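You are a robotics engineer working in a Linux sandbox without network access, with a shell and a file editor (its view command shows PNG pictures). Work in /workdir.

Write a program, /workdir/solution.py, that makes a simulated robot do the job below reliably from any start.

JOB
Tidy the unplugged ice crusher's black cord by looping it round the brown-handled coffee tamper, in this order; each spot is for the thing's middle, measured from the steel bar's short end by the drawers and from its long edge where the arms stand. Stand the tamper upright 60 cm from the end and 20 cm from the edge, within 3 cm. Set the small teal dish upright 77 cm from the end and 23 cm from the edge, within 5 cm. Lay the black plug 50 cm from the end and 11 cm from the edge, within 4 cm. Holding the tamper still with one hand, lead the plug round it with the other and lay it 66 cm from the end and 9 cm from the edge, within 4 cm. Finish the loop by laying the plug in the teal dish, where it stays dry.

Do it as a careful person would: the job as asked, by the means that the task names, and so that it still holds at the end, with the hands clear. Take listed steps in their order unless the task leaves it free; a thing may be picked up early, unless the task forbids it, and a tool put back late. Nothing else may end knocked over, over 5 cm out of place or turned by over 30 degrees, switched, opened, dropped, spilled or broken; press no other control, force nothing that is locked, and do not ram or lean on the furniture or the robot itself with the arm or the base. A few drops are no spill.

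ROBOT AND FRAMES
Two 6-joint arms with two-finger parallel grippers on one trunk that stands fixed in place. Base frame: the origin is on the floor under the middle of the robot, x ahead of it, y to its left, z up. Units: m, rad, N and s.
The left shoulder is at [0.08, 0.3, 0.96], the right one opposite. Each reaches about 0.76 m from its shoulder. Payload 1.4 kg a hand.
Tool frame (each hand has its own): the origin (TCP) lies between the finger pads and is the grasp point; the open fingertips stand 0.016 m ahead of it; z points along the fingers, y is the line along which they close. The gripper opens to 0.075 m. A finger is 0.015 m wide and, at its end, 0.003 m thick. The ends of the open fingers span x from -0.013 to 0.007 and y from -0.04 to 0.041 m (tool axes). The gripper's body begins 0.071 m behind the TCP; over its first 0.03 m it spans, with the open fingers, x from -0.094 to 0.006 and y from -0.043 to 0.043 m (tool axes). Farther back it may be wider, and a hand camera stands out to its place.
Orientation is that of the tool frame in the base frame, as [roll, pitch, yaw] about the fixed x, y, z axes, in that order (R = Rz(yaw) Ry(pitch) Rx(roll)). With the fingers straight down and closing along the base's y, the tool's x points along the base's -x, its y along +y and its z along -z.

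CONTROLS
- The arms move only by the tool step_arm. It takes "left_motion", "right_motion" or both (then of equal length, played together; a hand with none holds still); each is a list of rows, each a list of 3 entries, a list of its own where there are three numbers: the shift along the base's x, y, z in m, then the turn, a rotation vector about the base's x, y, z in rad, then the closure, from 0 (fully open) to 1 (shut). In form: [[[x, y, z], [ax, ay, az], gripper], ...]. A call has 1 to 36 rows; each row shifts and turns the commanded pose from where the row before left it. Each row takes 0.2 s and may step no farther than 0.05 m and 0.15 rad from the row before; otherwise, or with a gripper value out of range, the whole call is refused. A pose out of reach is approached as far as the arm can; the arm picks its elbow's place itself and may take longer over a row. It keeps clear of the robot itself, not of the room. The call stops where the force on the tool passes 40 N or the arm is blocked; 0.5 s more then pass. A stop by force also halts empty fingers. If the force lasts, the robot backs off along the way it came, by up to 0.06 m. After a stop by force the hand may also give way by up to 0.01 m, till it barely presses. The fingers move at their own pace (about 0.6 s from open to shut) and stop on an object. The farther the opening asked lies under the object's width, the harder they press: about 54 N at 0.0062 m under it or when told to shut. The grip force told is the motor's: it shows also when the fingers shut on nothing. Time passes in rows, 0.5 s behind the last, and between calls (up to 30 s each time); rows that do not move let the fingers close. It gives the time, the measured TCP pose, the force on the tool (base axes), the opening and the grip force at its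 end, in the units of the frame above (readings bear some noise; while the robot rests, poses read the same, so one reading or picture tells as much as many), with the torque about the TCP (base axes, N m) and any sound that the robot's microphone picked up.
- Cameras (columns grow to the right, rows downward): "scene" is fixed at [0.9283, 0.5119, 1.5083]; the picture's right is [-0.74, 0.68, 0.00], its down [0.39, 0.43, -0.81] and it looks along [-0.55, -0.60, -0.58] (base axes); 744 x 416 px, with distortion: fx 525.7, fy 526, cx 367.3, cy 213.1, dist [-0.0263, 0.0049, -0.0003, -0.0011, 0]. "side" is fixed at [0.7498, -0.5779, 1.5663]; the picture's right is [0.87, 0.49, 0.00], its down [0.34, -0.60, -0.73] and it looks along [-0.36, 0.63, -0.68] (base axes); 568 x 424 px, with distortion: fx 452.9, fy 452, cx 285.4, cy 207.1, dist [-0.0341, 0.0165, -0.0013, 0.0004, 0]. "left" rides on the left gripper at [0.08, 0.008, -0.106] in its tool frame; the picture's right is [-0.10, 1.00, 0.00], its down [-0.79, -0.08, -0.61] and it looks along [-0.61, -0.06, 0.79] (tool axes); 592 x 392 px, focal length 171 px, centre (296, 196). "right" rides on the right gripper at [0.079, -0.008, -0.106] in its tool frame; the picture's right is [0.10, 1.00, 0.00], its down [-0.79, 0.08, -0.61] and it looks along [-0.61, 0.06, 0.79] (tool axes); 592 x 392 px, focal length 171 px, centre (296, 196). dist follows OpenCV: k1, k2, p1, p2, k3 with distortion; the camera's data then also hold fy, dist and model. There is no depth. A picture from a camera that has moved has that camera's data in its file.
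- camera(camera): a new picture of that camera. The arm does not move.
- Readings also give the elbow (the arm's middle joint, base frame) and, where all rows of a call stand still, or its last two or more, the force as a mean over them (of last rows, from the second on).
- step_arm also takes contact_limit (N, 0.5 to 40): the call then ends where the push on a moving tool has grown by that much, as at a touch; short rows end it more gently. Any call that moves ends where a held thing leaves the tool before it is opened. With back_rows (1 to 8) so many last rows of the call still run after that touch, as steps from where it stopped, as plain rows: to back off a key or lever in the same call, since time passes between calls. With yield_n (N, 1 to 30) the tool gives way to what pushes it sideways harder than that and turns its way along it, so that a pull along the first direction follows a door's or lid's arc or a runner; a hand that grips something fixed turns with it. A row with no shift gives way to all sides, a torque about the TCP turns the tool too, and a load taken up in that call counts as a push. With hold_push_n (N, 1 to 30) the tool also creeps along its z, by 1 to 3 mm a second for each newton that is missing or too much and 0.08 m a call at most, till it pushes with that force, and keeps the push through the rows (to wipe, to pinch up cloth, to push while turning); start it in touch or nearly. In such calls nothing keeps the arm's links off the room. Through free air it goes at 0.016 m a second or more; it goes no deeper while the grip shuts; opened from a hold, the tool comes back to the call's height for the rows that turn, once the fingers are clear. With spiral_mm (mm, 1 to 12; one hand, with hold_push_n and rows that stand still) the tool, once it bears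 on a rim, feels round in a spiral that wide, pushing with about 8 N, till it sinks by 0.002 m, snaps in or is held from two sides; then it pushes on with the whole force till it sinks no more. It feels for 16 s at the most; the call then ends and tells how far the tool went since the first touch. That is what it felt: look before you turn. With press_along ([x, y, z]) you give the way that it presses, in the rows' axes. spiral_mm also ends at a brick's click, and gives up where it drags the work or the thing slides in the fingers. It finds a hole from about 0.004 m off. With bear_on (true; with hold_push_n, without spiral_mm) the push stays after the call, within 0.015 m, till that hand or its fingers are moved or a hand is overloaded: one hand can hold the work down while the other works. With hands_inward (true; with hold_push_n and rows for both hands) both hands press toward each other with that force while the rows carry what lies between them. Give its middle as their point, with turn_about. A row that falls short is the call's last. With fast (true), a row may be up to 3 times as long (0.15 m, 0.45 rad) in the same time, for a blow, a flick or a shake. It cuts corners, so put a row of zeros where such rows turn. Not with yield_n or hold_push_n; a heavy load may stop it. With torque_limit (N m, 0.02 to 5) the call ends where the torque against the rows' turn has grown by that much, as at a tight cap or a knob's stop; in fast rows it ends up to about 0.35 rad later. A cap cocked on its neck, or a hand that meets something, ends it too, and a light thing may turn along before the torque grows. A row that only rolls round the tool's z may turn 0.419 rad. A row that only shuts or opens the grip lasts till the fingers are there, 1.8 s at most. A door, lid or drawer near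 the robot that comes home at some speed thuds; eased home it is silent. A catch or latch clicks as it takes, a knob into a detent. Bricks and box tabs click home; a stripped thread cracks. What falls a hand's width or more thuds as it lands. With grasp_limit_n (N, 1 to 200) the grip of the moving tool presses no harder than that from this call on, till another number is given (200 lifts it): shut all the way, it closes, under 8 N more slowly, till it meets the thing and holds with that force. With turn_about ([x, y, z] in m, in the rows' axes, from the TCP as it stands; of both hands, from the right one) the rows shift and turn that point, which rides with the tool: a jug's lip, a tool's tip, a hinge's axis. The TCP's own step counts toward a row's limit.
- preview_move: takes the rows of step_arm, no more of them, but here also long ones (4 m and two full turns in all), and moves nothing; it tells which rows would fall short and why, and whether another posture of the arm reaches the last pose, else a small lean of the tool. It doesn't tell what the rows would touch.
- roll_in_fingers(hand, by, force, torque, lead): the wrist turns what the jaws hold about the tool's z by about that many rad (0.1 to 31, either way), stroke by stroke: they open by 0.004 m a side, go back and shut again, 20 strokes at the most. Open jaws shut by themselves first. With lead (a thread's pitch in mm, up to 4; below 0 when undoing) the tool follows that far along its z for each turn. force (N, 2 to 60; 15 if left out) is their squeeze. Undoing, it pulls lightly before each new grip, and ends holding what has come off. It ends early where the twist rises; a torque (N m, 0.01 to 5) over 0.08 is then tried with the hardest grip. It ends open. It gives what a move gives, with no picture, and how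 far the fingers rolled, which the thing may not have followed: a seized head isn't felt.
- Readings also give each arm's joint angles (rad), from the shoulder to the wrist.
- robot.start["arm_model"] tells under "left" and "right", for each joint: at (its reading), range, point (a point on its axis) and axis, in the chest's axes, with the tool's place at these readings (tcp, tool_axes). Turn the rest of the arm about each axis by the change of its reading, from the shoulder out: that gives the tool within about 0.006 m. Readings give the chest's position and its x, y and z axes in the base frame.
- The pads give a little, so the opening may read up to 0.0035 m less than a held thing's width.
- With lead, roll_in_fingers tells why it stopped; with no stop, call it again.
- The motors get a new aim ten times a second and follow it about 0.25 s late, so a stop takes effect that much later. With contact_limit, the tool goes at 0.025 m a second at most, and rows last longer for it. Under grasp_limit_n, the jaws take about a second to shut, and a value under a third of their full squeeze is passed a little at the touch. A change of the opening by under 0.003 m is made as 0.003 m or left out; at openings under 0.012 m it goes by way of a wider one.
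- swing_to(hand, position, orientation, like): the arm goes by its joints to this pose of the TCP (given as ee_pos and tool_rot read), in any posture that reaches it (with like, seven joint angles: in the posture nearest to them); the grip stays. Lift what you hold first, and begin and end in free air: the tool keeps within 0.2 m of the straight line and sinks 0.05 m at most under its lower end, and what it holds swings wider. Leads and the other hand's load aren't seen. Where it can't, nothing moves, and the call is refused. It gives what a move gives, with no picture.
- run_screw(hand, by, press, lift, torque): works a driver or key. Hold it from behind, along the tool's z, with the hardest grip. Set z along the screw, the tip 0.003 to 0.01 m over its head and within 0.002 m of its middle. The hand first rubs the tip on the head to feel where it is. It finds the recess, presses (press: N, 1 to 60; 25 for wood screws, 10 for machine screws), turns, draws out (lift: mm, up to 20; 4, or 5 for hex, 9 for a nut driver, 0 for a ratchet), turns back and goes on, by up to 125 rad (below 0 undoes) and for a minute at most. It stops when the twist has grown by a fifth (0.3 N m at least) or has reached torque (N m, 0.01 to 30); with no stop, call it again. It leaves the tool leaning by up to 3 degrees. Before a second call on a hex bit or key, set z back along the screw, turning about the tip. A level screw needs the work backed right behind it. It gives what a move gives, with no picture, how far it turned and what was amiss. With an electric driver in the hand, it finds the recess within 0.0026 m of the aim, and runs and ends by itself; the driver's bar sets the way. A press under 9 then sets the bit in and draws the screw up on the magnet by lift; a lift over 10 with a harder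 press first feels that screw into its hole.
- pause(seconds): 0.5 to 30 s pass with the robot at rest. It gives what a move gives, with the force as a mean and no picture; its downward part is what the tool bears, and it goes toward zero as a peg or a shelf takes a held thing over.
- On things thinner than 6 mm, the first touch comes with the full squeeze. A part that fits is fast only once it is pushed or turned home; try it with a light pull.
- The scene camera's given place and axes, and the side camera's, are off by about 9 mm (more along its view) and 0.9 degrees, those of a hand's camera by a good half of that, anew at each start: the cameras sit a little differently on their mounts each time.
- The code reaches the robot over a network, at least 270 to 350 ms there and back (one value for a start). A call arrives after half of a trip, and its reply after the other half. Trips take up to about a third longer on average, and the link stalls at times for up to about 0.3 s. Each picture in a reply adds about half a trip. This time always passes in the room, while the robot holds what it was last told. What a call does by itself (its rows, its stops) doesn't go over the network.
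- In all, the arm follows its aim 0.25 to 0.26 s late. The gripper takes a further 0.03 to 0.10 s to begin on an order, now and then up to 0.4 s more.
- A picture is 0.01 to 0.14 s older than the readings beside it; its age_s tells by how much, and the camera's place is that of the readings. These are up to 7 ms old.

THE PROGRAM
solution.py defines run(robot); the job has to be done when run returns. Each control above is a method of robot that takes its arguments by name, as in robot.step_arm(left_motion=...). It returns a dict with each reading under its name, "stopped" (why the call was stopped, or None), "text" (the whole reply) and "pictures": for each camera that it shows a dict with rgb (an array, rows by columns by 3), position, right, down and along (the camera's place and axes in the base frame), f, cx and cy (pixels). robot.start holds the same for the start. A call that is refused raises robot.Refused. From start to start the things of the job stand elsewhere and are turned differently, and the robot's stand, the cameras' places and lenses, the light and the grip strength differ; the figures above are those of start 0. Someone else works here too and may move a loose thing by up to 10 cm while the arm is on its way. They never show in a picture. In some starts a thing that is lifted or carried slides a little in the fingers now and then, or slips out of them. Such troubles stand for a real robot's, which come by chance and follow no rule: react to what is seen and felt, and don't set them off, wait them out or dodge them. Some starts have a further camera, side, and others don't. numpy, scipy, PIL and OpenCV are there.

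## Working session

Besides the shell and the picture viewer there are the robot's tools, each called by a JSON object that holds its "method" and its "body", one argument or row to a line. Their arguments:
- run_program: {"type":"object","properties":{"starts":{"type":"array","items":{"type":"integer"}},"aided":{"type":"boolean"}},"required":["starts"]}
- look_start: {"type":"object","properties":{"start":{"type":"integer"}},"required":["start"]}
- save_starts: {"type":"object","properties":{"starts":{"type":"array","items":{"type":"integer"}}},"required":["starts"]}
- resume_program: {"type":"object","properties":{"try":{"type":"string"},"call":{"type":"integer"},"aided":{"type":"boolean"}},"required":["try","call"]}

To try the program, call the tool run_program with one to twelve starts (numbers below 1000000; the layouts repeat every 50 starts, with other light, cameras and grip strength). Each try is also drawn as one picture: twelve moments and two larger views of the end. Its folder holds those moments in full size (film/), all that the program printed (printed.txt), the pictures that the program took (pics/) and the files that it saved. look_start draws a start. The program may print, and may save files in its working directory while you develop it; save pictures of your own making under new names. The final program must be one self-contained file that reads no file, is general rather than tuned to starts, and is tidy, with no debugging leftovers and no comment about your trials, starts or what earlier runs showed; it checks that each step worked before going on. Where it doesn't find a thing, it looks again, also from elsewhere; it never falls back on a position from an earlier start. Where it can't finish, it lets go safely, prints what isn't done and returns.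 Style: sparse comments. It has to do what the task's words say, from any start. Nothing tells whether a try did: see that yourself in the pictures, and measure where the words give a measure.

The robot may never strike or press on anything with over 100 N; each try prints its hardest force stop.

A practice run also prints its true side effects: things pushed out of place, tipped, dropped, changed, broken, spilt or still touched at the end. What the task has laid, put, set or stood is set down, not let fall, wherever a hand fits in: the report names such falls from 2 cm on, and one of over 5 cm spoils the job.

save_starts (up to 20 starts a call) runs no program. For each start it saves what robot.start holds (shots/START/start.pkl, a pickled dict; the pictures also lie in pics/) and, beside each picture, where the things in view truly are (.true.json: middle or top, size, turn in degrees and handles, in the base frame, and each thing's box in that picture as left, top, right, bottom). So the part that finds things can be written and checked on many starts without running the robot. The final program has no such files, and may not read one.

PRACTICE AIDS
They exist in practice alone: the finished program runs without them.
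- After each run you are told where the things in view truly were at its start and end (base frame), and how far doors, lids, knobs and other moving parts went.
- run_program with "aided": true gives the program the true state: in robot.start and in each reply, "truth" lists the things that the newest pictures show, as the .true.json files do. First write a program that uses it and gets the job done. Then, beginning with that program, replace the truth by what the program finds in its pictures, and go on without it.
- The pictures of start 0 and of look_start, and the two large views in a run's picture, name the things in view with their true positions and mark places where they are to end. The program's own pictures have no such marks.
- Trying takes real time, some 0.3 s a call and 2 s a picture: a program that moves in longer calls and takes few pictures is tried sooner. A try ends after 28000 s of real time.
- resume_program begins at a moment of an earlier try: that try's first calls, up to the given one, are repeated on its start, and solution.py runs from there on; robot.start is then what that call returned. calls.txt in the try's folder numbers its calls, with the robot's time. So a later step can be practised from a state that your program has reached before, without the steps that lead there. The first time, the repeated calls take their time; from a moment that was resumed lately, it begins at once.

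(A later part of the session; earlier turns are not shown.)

```bash
cd /workdir && cat src/c_arm.py src/d_plan.py
```

```text
# ---------------------------------------------------------------- arms

FINGER_BALLS = np.array([(-0.003, 0.002, 0.008, 0.008), (-0.008, 0.005, -0.012, 0.013),
                         (-0.014, 0.011, -0.038, 0.02), (-0.012, 0.016, -0.06, 0.02),
                         (-0.045, 0.01, -0.058, 0.02), (-0.075, 0.01, -0.066, 0.017)])
HAND_BALLS = np.array([(x, y, -0.088, 0.027) for x in (-0.018, -0.07) for y in (-0.025, 0.025)]
                      + [(-0.044, 0, -0.125, 0.036), (-0.044, 0, -0.166, 0.045), (0.015, 0, -0.12, 0.013),
                         (0.045, 0, -0.12, 0.013), (0.086, -0.01, -0.114, 0.02), (0.086, 0.01, -0.114, 0.02)])
TIPS = 4


class Arm:
    """Kinematics in true poses, which differ from the readings by a bias in each joint."""

    def __init__(self, side, model, chest, read):
        used = [i for i, axis in enumerate(model["axis"]) if any(axis)]
        self.side = side
        self.at, self.limits = np.array(model["at"])[used], np.array(model["range"])[used]
        self.points, self.axes = np.array(model["point"])[used] + chest, unit(np.array(model["axis"])[used])
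        self.tcp = np.array(model["tcp"]) + chest
        self.tool = Rotation.from_matrix(np.transpose(model["tool_axes"])).as_matrix()
        at, axes = self.points, self.axes
        wrist = at[5] + axes[5] * ((at[4] - at[5]) @ axes[5])
        self.base, self.wrist = at[0], (wrist - self.tcp) @ self.tool
        self.links = np.linalg.norm([at[2] - at[1], at[3] - at[2], wrist - at[3]], axis=1)
        self.signs = np.sign([axes[0, 2], -1, -1, -1, axes[4] @ np.cross(self.tool[:, 2], axes[1]),
                              axes[5] @ self.tool[:, 2]])
        self.zero = self._chain(self.tcp, self.tool)[0]
        self.bias, self.drift, self.offset = np.zeros(6), np.zeros(3), np.zeros(3)
        self.read, self.width, self.closure, self.held = read, OPEN, 0.0, 0.0
        self.rest = self.joints(*self.outward(0.3, 0, TOP, 0))[0]

    def _chain(self, p, R):
        wrist, along = p + R @ self.wrist, R[..., 2]
        out = unit((wrist - self.base) * [1, 1, 0])
        across = np.cross(UP, out)
        sideways = (along * across).sum(-1)
        down = unit(along - sideways[..., None] * across)
        knuckle = wrist - self.links[2] * down
        shoulder = np.r_[self.base[:2], self.points[1, 2]] + apart(self.points[1], self.base) * out
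        run, rise = ((knuckle - shoulder) * out).sum(-1), (knuckle - shoulder)[..., 2]
        span, (a, b) = np.hypot(run, rise), self.links[:2]
        upper = np.arctan2(rise, run) + np.arccos(np.clip((a * a + span ** 2 - b * b) / (2 * a * span), -1, 1))
        bend = -np.arccos(np.clip((span ** 2 - a * a - b * b) / (2 * a * b), -1, 1))
        back = np.cross(across, down)
        angles = np.stack([np.arctan2(out[..., 1], out[..., 0]), upper, bend,
                           np.arctan2(down[..., 2], (down * out).sum(-1)) - upper - bend,
                           np.arcsin(np.clip(sideways, -1, 1)),
                           np.arctan2(-(R[..., 1] * back).sum(-1), (R[..., 0] * back).sum(-1))], -1)
        elbow = shoulder + a * (np.cos(upper)[..., None] * out + np.sin(upper)[..., None] * UP)
        return angles, a + b - span, elbow, knuckle, wrist - 0.065 * back

    def _reach(self, q):
        p, R = self.tcp, self.tool
        for i in reversed(range(6)):
            step = turn(np.multiply.outer(q[..., i] - self.at[i], self.axes[i]))
            p, R = self.points[i] + apply(step, p - self.points[i]), step @ R
        return p, R

    def _angles(self, p, R):
        angles, slack = self._chain(p, R)[:2]
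        middle = self.limits.mean(1)
        return middle + wrap(self.at + self.signs * (angles - self.zero) - middle), slack

    def _error(self, q):
        (p, R), (true_p, true_R) = self._reach(q), self.pose_at(q)
        return true_p - p, true_R @ np.swapaxes(R, -1, -2)

    def set_bias(self, bias):
        """The readings give the tool's place rightly in the posture of rest, whatever the bias."""
        self.bias, self.drift = bias, self._reach(self.rest + bias)[0] - self._reach(self.rest)[0] + self.offset

    def joint_axes(self):
        R = self._reach(self._angles(*self.read)[0] + 1e-3 * np.eye(7, 6))[1]
        return Rotation.from_matrix(R[:6] @ R[6].T).as_rotvec() / 1e-3

    def to_read(self, p, R):
        shift, skew = self._error(self.joints(p, R)[0])
        return p - shift, np.swapaxes(skew, -1, -2) @ R

    @property
    def pose(self):
        shift, skew = self._error(self._angles(*self.read)[0])
        return self.read[0] + shift, skew @ self.read[1]

    def joints(self, p, R):
        """Joint angles, and the room left to the limits of reach in metres (negative: out of reach)."""
        q, slack = self._angles(p + self.drift, R)
        q = q - self.bias
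        room = np.minimum(q - self.limits[:, 0], self.limits[:, 1] - q).min(-1)
        return q, np.minimum(slack - 0.005, 0.08 * (room - 0.08))

    def pose_at(self, q):
        p, R = self._reach(q + self.bias)
        return p - self.drift, R

    @property
    def holds(self):
        return self.width > 0.4 * self.held

    def balls(self, p, R, width):
        """Balls that cover hand and forearm, the fingertips first."""
        fingers = np.repeat(FINGER_BALLS + [0, width / 2, 0, 0], 2, 0)
        fingers[::2, 1] *= -1
        hand = np.vstack([fingers, HAND_BALLS])
        elbow, knuckle, motor = (joint - self.drift for joint in self._chain(p + self.drift, R)[2:])
        limb = np.stack([motor] + [knuckle + t * (elbow - knuckle) for t in np.linspace(0, 1, 5)], -2)
        centres = np.concatenate([p[..., None, :] + np.einsum("...ij,nj->...ni", R, hand[:, :3]), limb], -2)
        return centres, np.r_[hand[:, 3], 0.045, np.full(5, 0.05)]

    def outward(self, reach, azimuth, z, tilt):
        azimuth = np.radians(azimuth)
        return np.r_[self.base[:2], z] + reach * heading(azimuth), pointing(azimuth, np.radians(tilt))


# ---------------------------------------------------------------- planning

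ARMS_APART, PINCH = 0.01, 0.04
SPINS = np.radians(np.arange(-260, 141, 10))


@dataclass
class Grasps:
    """Candidate tool poses at a thing."""
    p: np.ndarray
    R: np.ndarray
    cost: np.ndarray
    opening: float

    def __getitem__(self, index):
        return Grasps(self.p[index], self.R[index], self.cost[index], self.opening)


@dataclass
class Move:
    cost: float
    p: np.ndarray
    R: np.ndarray
    opening: float
    held: float
    spins: np.ndarray = None
    track: np.ndarray = None
    marks: list = None
    poke: tuple = None

    def part(self, first, last):
        return self.p[first:last + 1], self.R[first:last + 1]


def cheapest(moves):
    return min(filter(None, moves), key=lambda move: move.cost, default=None)


def aimed(closing, most_askew, tilts):
    """Tool axes that close about along a line, with how far each is askew of it."""
    azimuth, tilt = np.radians(grid(np.arange(-180, 180, 6), tilts)).T
    along = pointing(azimuth, tilt)[..., 2][(tilt > 0) | (azimuth == 0)]
    askew = np.abs(np.arcsin(np.clip(along @ closing, -1, 1)))
    along, askew = along[askew < most_askew], askew[askew < most_askew]
    y = unit(closing - along * (along @ closing)[:, None])
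    R = np.stack([np.cross(y, along), y, along], -1)
    return np.concatenate([R, R * [-1, -1, 1]]), np.tile(askew, 2)


def dip(R, opening):
    """How far the fingertips reach below the grasp point."""
    return 0.016 * -R[:, 2, 2] + (opening / 2 + 0.0025) * np.abs(R[:, 2, 1]) + 0.01 * np.abs(R[:, 2, 0])


def tamper_grasps(tamper, height=0.068, rolls=(0,)):
    azimuth, tilt, roll = np.radians(grid(np.arange(-110, 111, 4), np.arange(14, 80, 4), rolls)).T
    R = pointing(azimuth, tilt) @ yawed(roll)
    return Grasps(np.tile(tamper.at + height * UP, (len(R), 1)), R, (tilt - 0.8) ** 2 + 3 * roll ** 2, OPEN)


def dish_grasps(dish):
    found = []
    for out in heading(np.radians(np.arange(0, 360, 10))):
        down = unit(-0.017 * out - 0.037 * UP)
        R, askew = aimed(unit(0.037 * out - 0.017 * UP), 0.35, np.arange(15, 66, 3))
        lean = np.arccos(np.clip(R[..., 2] @ down, -1, 1))
        p = np.tile(dish.at + 0.0435 * out + 0.037 * UP + 0.006 * down, (len(R), 1))
        found.append([a[lean < 0.75] for a in (p, R, 12 * askew ** 2 + 2 * lean ** 2)])
    return Grasps(*map(np.concatenate, zip(*found)), 0.04)


def plug_grasps(plug):
    found = []
    for axis, penalty in ((0, 0.0), (2, 0.6), (1, 2.5)):
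        closing = plug.axes[:, axis]
        if abs(closing[2]) < 0.6:
            R, askew = aimed(closing, 0.6, np.arange(0, 60, 4))
            p = plug.middle - 0.002 * R[..., 2] - 0.0095 * (axis == 2) * closing
            p[:, 2] = np.maximum(p[:, 2], TOP + 0.004 + dip(R, OPEN))
            found.append((p, R, penalty + 5 * askew ** 2 + 0.5 * (1 + R[:, 2, 2]) + 60 * (p[:, 2] - plug.middle[2])))
    return Grasps(*map(np.concatenate, zip(*found)), OPEN)


def cord_grasps(cord, bite):
    along = unit(cord[bite + 1] - cord[bite - 1])
    z = pointing(*np.radians(grid(np.arange(-180, 180, 8), np.arange(4, 64, 4)).T))[..., 2]
    z = z[np.abs(z @ along) < 0.65]
    y = unit(np.cross(z, along))
    R = np.stack([np.cross(y, z), y, z], -1)
    R = np.concatenate([R, R * [-1, -1, 1]])
    p = cord[bite] + 0.003 * R[..., 2]
    raised = np.maximum(TOP + 0.001 + dip(R, PINCH) - p[:, 2], 0)
    return Grasps(p + np.outer(raised, UP), R, 3 * (R[..., 2] @ along) ** 2 + 250 * raised, PINCH)[raised < 0.016]


def off_cord(grasps, cord):
    """The room between these points of the cord and a hand that comes down and closes."""
    balls = np.vstack([FINGER_BALLS + [0, grasps.opening / 2, 0, 0], HAND_BALLS])
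    closing = np.array([[-0.006, 0.012 + grasps.opening / 4, -0.012], [0.014, grasps.opening / 4 - 0.006, 0.03]])
    room = np.full(len(grasps.p), 0.1)
    for back in (0.03, 0):
        local = (cord - backed_off(grasps.p, grasps.R, back)[0][:, None]) @ grasps.R
        local[..., 1] = np.abs(local[..., 1])
        gaps = distance.cdist(local.reshape(-1, 3), balls[:, :3]) - balls[:, 3] + 0.008
        room = np.minimum(room, gaps.min(1).reshape(local.shape[:2]).min(1))
    return np.minimum(room, np.linalg.norm(np.maximum(np.abs(local - closing[0]) - closing[1], 0), axis=-1).min(1))


def backed_off(p, R, by=0.065):
    return p + by * unit(0.5 * UP - R[..., 2]), R


def line(start, end, count):
    t = np.linspace(0, 1, count)[:, None]
    swing = Rotation.from_matrix(end[1] @ start[1].T).as_rotvec()
    return start[0] + t * (end[0] - start[0]), turn(t * swing) @ start[1]


def swings(R):
    return Rotation.from_matrix(R[1:] @ R[:-1].transpose(0, 2, 1)).as_rotvec()


class Planner:
    def __init__(self, world, arms):
        self.world, self.arms = world, arms

    def gaps(self, arm, p, R, width, touching=(), other=None):
        """Room between the arm and the bar's top, and between the arm and all else."""
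        centres, radii = arm.balls(p, R, width)
        world = self.world
        off_edge = np.maximum(world.lip - 0.02 - centres[..., 0], 0)
        floor = np.hypot(off_edge, np.maximum(centres[..., 2] - TOP, 0)) - radii
        floor[..., TIPS:] -= 0.005
        mount = np.hypot(apart(centres, arm.base), np.maximum(centres[..., 2] - 1, 0)) - 0.055
        mount[..., -5:] = 0.2
        rest = np.minimum(world.room(centres, radii, touching, 3 * TIPS), np.minimum(mount, apart(centres, 0) - 0.02) - radii)
        mate = self.arms.get(SIDES[arm.side == "left"])
        if mate is None:
            return floor.min(-1), rest.min(-1)
        near, size = mate.balls(*(other or mate.pose), mate.width)
        flat = centres.reshape(-1, 3)
        close = np.linalg.norm(flat - near.mean(0), axis=1) < 0.4
        between = np.full(len(flat), 0.1)
        if close.any():
            between[close] = (distance.cdist(flat[close], near) - size).min(1) - ARMS_APART
        between = between.reshape(centres.shape[:-1]) - radii
        return floor.min(-1), np.minimum(rest, between).min(-1)

    def strain(self, arm, p, R, width, touching=(), other=None):
        """A cost for standing at these poses; infinite where the arm can't."""
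        reach = arm.joints(p, R)[1]
        cost = np.full(reach.shape, np.inf)
        ok = reach > 0
        if ok.any():
            floor, rest = self.gaps(arm, p[ok], R[ok], width, touching, other)
            tight = 3 * np.maximum(1 - rest / 0.03, 0) ** 2 + np.maximum(1 - reach[ok] / 0.015, 0) ** 2
            cost[ok] = np.where((floor > -0.001) & (rest > -0.003), tight, np.inf)
        return cost

    def feasible(self, arm, thing, grasps, keep=250):
        grasps = grasps[arm.joints(grasps.p, grasps.R)[1] > 0]
        grasps.cost = grasps.cost + sum(2 * np.exp(2 * ((grasps.R * missed).sum((1, 2)) - 3)) for missed in self.world.misses)
        if self.world.cord is not None and len(grasps.p):
            room = off_cord(grasps, self.world.cord[np.abs(np.arange(LINKS + 2) - (thing.bite or LINKS + 1)) > 2])
            grasps.cost += np.where(room > 0.003, 5 * np.maximum(1 - room / 0.02, 0) ** 2, np.inf)
        for back, weight in ((0, 1), (0.03, 0.1), (0.065, 0.3)):
            grasps.cost += weight * self.strain(arm, *backed_off(grasps.p, grasps.R, back), grasps.opening, (thing.name,))
        order = np.argsort(grasps.cost)
        order = order[np.isfinite(grasps.cost[order])]
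        return grasps[order[::max(1, len(order) // (4 * keep))][:4 * keep]]

    def carry(self, thing, grasp, goal, spin, bow, lift=0.015):
        """Tool poses from the grasp to the goal: up, across on a bow, down."""
        t = np.linspace(0, 1, 17)
        travel = goal - thing.at
        track = thing.at + np.outer(t, travel) + np.outer(bow * 4 * t * (1 - t), np.cross(UP, unit(travel))) + lift * UP
        track = np.vstack([thing.at, track, goal])
        spun = yawed(spin * np.r_[0, t, 1])
        return track + apply(spun, grasp[0] - thing.at), spun @ grasp[1], track

    def transfer(self, arm, thing, grasps, goal):
        """The cheapest grasp and carry that bring a round thing to the goal."""
        grasps = self.feasible(arm, thing, grasps)
        touching = (thing.name,)
        index, spin = grid(np.arange(len(grasps.p)), np.radians(np.arange(-96, 97, 8))).T
        index = index.astype(int)
        p, R = goal + apply(yawed(spin), grasps.p[index] - thing.at), yawed(spin) @ grasps.R[index]
        cost = np.where(arm.joints(p, R)[1] > 0, grasps.cost[index] + 0.1 * spin ** 2, np.inf)
        order = np.argsort(cost)[:min(np.isfinite(cost).sum(), 4000)]
        cost = (cost[order] + self.strain(arm, p[order], R[order], thing.release, touching)
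                + 0.3 * self.strain(arm, *backed_off(p[order], R[order]), thing.release, touching))
        best = None
        for k in np.argsort(cost)[:60]:
            if not np.isfinite(cost[k]) or best and cost[k] > best.cost:
                break
            i = index[order[k]]
            for rank, bow in enumerate((0, 0.04, -0.04, 0.09, -0.09)):
                *path, track = self.carry(thing, (grasps.p[i], grasps.R[i]), goal, spin[order[k]], bow)
                total = (cost[k] + 0.1 * rank + self.strain(arm, *path, thing.held, touching).mean()
                         + self.world.sweep(thing, track))
                if np.isfinite(total) and (best is None or total < best.cost):
                    best = Move(total, *path, grasps.opening, thing.held, track=track)
        return best

    def eased(self, arm, plug, grasps, place, live):
        """Poses that hold the plug over a place after each turn, leaning it where reach demands, and that lean."""
        i, j = np.nonzero(live)
        middle = (place + plug.middle - plug.at)[j]
        spun = yawed(SPINS)[j]
        offset, R = apply(spun, grasps.p[i] - plug.middle), spun @ grasps.R[i]
        tilt = np.interp(apart(middle, arm.base), [0.3, 0.45, 0.58, 0.66], [0.1, 0.3, 0.65, 0.85])
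        easy = pointing(bearing(middle - arm.base), tilt)[..., 2]
        full = unit(np.cross(R[..., 2], easy)) * np.arccos(np.clip((R[..., 2] * easy).sum(-1, keepdims=True), -1, 1))
        poses = np.zeros(live.shape + (3,)), np.zeros(live.shape + (3, 3)), np.zeros(live.shape)
        best, k = np.full(len(i), -np.inf), np.arange(len(i))
        for share in (0, 0.2, 0.4, 0.65, 0.9):
            leant, lean = turn(share * full[k]), share * np.linalg.norm(full[k], axis=1)
            rise = np.minimum(2 * lean, 1) * max(TOP + 0.032 - plug.middle[2], 0.003)
            trial = middle[k] + apply(leant, offset[k]) + rise[:, None] * UP, leant @ R[k], lean
            reach = arm.joints(*trial[:2])[1]
            better = reach > np.where(best[k] > 0, best[k] + 0.004, best[k])
            for kept, new in zip(poses, trial):
                kept[i[k[better]], j[k[better]]] = new[better]
            best[k[better]] = reach[better]
            k = k[best[k] < 0.011]
            if not len(k):
                break
        return poses

    def endings(self, arm, plug, row, touching):
        """Grasps on the plug, and what it costs to let go at this row's place after each turn."""
        grasps = self.feasible(arm, plug, cord_grasps(self.world.cord, plug.bite) if plug.bite else plug_grasps(plug), 150)
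        live = np.tile(np.abs(SPINS - row[3] / 2) < np.abs(row[3] / 2) + 0.9, (len(grasps.p), 1))
        if not live.any():
            return grasps, None, None, np.full(live.shape, np.inf)
        p, R, lean = self.eased(arm, plug, grasps, self.world.tethered(plug, row[:3], SPINS), live)
        cost = np.where(live, row[4] * (SPINS - row[3]) ** 2 + 6 * lean ** 2, np.inf)
        for back, weight in ((0, 1), (0.065, 0.3)):
            live = np.isfinite(cost)
            cost[live] += weight * self.strain(arm, *backed_off(p[live], R[live], back), plug.release, touching)
        return grasps, p, R, cost

    def lead(self, arm, plug, way, into=()):
        """The cheapest grasp and turns that take the plug along rows of (place, wished turn, weight of the wish)."""
        counts = np.maximum(np.linalg.norm(np.diff(way[:, :3], axis=0), axis=1) / 0.025, np.abs(np.diff(way[:, 3])) / 0.4)
        marks = np.r_[0, np.cumsum(np.maximum(np.ceil(counts), 1))].astype(int)
        rows = np.stack([np.interp(np.arange(marks[-1] + 1), marks, column) for column in way.T], 1)
        touching = ("plug", *into)
        grasps, _, _, ending = self.endings(arm, plug, way[-1], touching)
        promise = grasps.cost + ending.min(1)
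        order = np.argsort(promise)[:np.isfinite(promise).sum()]
        if not len(order):
            return None
        order = order[np.unique((np.linspace(0, 1, 70) ** 2 * (len(order) - 1)).astype(int))]
        grasps = grasps[order]
        total = np.where(SPINS == 0, grasps.cost[:, None], np.inf)
        change = np.abs(SPINS[:, None] - SPINS)
        change = np.where(change < 0.55, 0.3 * change ** 2, np.inf)
        trace = []
        for k, row in enumerate(rows[1:], 1):
            options = total[:, None] + (change if 1 < k < marks[-1] else np.where(change > 0, np.inf, 0))
            total = options.min(2) + row[4] * (SPINS - row[3]) ** 2
            live = total < total.min() + 15
            if not live.any():
                return None
            places = self.world.tethered(plug, row[:3], SPINS) if k > 1 else np.tile(row[:3], (len(SPINS), 1))
            p, R, lean = self.eased(arm, plug, grasps, places, live)
            total[~live] = np.inf
            total[live] += 0.3 * self.strain(arm, p[live], R[live], plug.held, touching) + 0.4 * lean[live] ** 2
            trace.append((options.argmin(2), p, R, places, lean))
        total += ending[order]
        if not np.isfinite(total).any():
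            return None
        i, j = np.unravel_index(total.argmin(), total.shape)
        steps = []
        for came, p, R, places, lean in reversed(trace):
            steps.insert(0, (p[i, j], R[i, j], SPINS[j], places[j], lean[i, j]))
            j = came[i, j]
        p, R, spins, track, lean = map(np.array, zip((grasps.p[i], grasps.R[i], 0, plug.at, 0), *steps))
        NOTE("twists", np.degrees(plug.twist + spins[marks]).round(), "lean", np.degrees(lean[marks]).round(), total.min())  #DEV
        return Move(total.min(), p, R, grasps.opening, plug.held, spins, track, marks)

    def poke(self, arm, tips, mates):
        """The room left to the other arm at its poses, and poses that put the shut fingertips on these points."""
        leans = np.radians(grid(np.arange(-40, 31, 10), np.arange(21, 56, 3)))
        R = pointing(bearing(tips - arm.base)[:, None] + leans[:, 0], np.broadcast_to(leans[:, 1], (len(tips), len(leans))))
        p = tips[:, None] - 0.016 * R[..., 2] - 0.007 * R[..., 0, None][..., 2, :] * UP
        change = 12 * ((leans[:, None] - leans) ** 2).sum(-1)
        total, trace = np.zeros(len(leans)), []
        for k in range(len(tips)):
            reach = arm.joints(p[k], R[k])[1]
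            gap = self.gaps(arm, p[k], R[k], 0, other=(mates[0][k], mates[1][k]))[1]
            trace.append((total + change).argmin(1))
            total = ((total + change).min(1) + leans[:, 1] + 0.5 * np.abs(leans[:, 0] + 0.15) + 100 * np.maximum(0.028 - gap, 0)
                     + 60 * np.maximum(0.025 - reach, 0) + np.where((reach > 0) & (gap > 0.012), 0, np.inf))
        if not np.isfinite(total).any():
            return 0, None
        index = [total.argmin()]
        for came in reversed(trace[1:]):
            index.insert(0, came[index[0]])
        p, R = p[np.arange(len(tips)), index], R[np.arange(len(tips)), index]
        gap = min(self.gaps(arm, p[k], R[k], 0, other=mate)[1] for k, mate in enumerate(zip(*mates)))
        NOTE("poke", np.degrees(leans[index[0]]).T.round(), gap)  #DEV
        return gap, (p, R)

    def hold(self, arm, tamper, mate, row):
        """The grasp on the tamper that leaves the other arm room to lay the plug at this row's place."""
        grasps = tamper_grasps(tamper, 0.073, (-60, -45, -30, -15, 0, 15, 30))
        grasps.p -= 0.006 * grasps.R[..., 2]
        grasps.cost *= 0.1
        grasps = self.feasible(arm, tamper, grasps, 150)
        plug = self.world.things["plug"]
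        takes, p, R, cost = Planner(self.world, {}).endings(mate, plug, row, ("plug",))
        cost += takes.cost[:, None]
        live = cost < cost.min(initial=1e3) + 3.5
        if not live.any() or not len(grasps.p):
            return None
        step = max(1, live.sum() // 250)
        mine, sizes = arm.balls(grasps.p, grasps.R, tamper.held)
        theirs, radii = mate.balls(p[live][::step], R[live][::step], plug.release)
        gap = np.array([(distance.cdist(mine.reshape(-1, 3), balls) - radii).min(1) for balls in theirs])
        gap = (gap.reshape(len(theirs), -1, len(sizes)) - sizes).min(2)
        total = cost[live][::step, None] + 150 * np.maximum(0.04 - gap, 0) + 0.5 * grasps.cost
        k = total.min(0).argmin()
        NOTE("hold gap", gap[total[:, k].argmin(), k], grasps.R[k, :, 2])  #DEV
        return Move(total[:, k].min(), grasps.p[k:k + 1], grasps.R[k:k + 1], OPEN, tamper.held)

    def route(self, arm, p, R):
        """A free path by the joints to this pose, by way of up to two other postures."""
        start, end = arm.joints(*arm.pose)[0], arm.joints(p, R)[0]
        ends = arm.pose_at(np.array([start, end]))
        floor, rest = (gap.min() for gap in self.gaps(arm, *ends, arm.width))
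        rng = np.random.default_rng(0)
        t = np.linspace(0, 1, 10)[:-1, None, None]
        best = (np.inf, None)
        for spread, count in ((0, 1), (0.2, 120), (0.45, 200)):
            raised = np.array([0, -0.6, 0, 0, 0, 0]) * spread
            noise = spread * (rng.normal(size=(count, 6)) + 0.5 * rng.normal(size=(2, count, 6))) + raised
            share = rng.uniform(0, 0.35, (count, 1))
            knots = [start, start + share * (end - start) + noise[0], end - share * (end - start) + noise[1], end]
            knots = [np.broadcast_to(np.clip(k, *arm.limits.T), (count, 6)) for k in knots]
            q = np.concatenate([a + t * (b - a) for a, b in zip(knots, knots[1:])] + [knots[-1][None]])
            path = arm.pose_at(q)
            below, around = self.gaps(arm, *path, arm.width)
            back, reach = arm.joints(*path)
            steps = np.linalg.norm(np.diff(path[0], axis=0), axis=-1)
            squeeze = np.maximum(1 - np.minimum(below, around) / 0.035, 0) ** 2
            cost = (steps * (1 + 12 * squeeze[1:])).sum(0) + 0.04 * np.linalg.norm(np.diff(q, axis=0), axis=-1).sum(0)
            ok = ((below.min(0) > min(floor - 0.002, 0.008)) & (around.min(0) > min(rest - 0.002, 0.012))
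                  & (reach.min(0) > min(reach[0, 0], reach[-1, 0], 0) - 0.001) & (np.abs(back - q).max((0, 2)) < 0.05))
            cost[~ok] = np.inf
            k = cost.argmin()
            if cost[k] < best[0]:
                best = cost[k], (path[0][:, k], path[1][:, k])
            if best[1] is not None and (spread > 0 or squeeze.max() < 0.05):
                return best[1]
        raise Trouble(f"the {arm.side} arm has no free way")


# ---------------------------------------------------------------- moving

def reading(reply, side):
    return np.array(reply[f"{side}_ee_pos"]), Rotation.from_euler("xyz", reply[f"{side}_tool_rot"]).as_matrix()


class Rig:
    def __init__(self, robot):
        self.robot, start = robot, robot.start
        self.arms = {side: Arm(side, start["arm_model"][side], np.array(start["chest position"]), reading(start, side))
                     for side in SIDES}

    def note(self, reply):
        for side, arm in self.arms.items():
            arm.read, arm.width = reading(reply, side), reply[f"{side}_gripper_width"]
        return reply

    def send(self, rows, **options):
        reply = self.note(self.robot.step_arm(**{f"{arm.side}_motion": rows[arm] for arm in rows}, **options))
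        for arm in rows: LOG("step", arm.side, len(rows[arm]), reply)  #DEV
        return reply

    def together(self, paths, speed, batch=36, slack=0.03):
        """Runs arms along true poses in step, at so many metres a row; tells why it stopped early, if it did."""
        knots, effort = {}, 1e-6
        for arm, path in paths.items():
            p, R = arm.to_read(*path)
            p, R = np.vstack([arm.read[0], p]), np.concatenate([arm.read[1][None], R])
            knots[arm] = p, R, swings(R)
            effort = np.maximum(effort, np.maximum(np.linalg.norm(np.diff(p, axis=0), axis=1) / speed,
                                                   np.linalg.norm(swings(R), axis=1) / min(0.13, 6 * speed)))
        clock = np.r_[0, np.cumsum(effort)]
        at = np.interp(np.linspace(0, clock[-1], int(np.ceil(clock[-1])) + 1), clock, np.arange(len(clock)))
        k = np.minimum(at.astype(int), len(effort) - 1)
        t = (at - k)[:, None]
        rows, aims = {}, {}
        for arm, (p, R, swing) in knots.items():
            aims[arm] = p[k] + t * (p[k + 1] - p[k])
            rows[arm] = [[shift.tolist(), swung.tolist(), arm.closure]
                         for shift, swung in zip(np.diff(aims[arm], axis=0), swings(turn(t * swing[k]) @ R[k]))]
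        done, count = 0, len(at) - 1
        while done < count:
            reply = self.send({arm: rows[arm][done:done + batch] for arm in rows})
            if reply["stopped"]:
                return reply["stopped"]
            short = re.search(r"as far as the arm can: row (\d+)", reply["text"])
            done = min(done + (int(short[1]) if short else batch), count)
            lags = {arm: arm.read[0] - aims[arm][done] for arm in rows}
            if batch < 36: NOTE("   lag", *lags.values())  #DEV
            if done < count and max(map(np.linalg.norm, lags.values())) > slack:
                if not short:
                    self.send({arm: [[np.clip(lag / 4, -0.025, 0.025).tolist(), [0, 0, 0], arm.closure]] * 4 for arm, lag in lags.items()})
                return "fell short"
        return None

    def follow(self, arm, path, speed, batch=36):
        return self.together({arm: path}, speed, batch)

    def straight(self, arm, p, R, speed=0.012, within=0.003, tries=3):
        for _ in range(tries):
            stopped = self.follow(arm, line(arm.pose, (p, R), 2), speed)
            if stopped or np.linalg.norm(arm.pose[0] - p) < within:
                return stopped
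        return None

    def fingers(self, arm, opening, force=200):
        arm.closure = float(np.clip(1 - opening / OPEN, 0, 1))
        self.send({arm: [[[0, 0, 0], [0, 0, 0], arm.closure]] * 3}, grasp_limit_n=force)

    def picture(self, camera):
        reply = self.robot.camera(camera=camera)
        LOG("pic", camera, 0, reply)  #DEV
        return reply["pictures"][camera]
```

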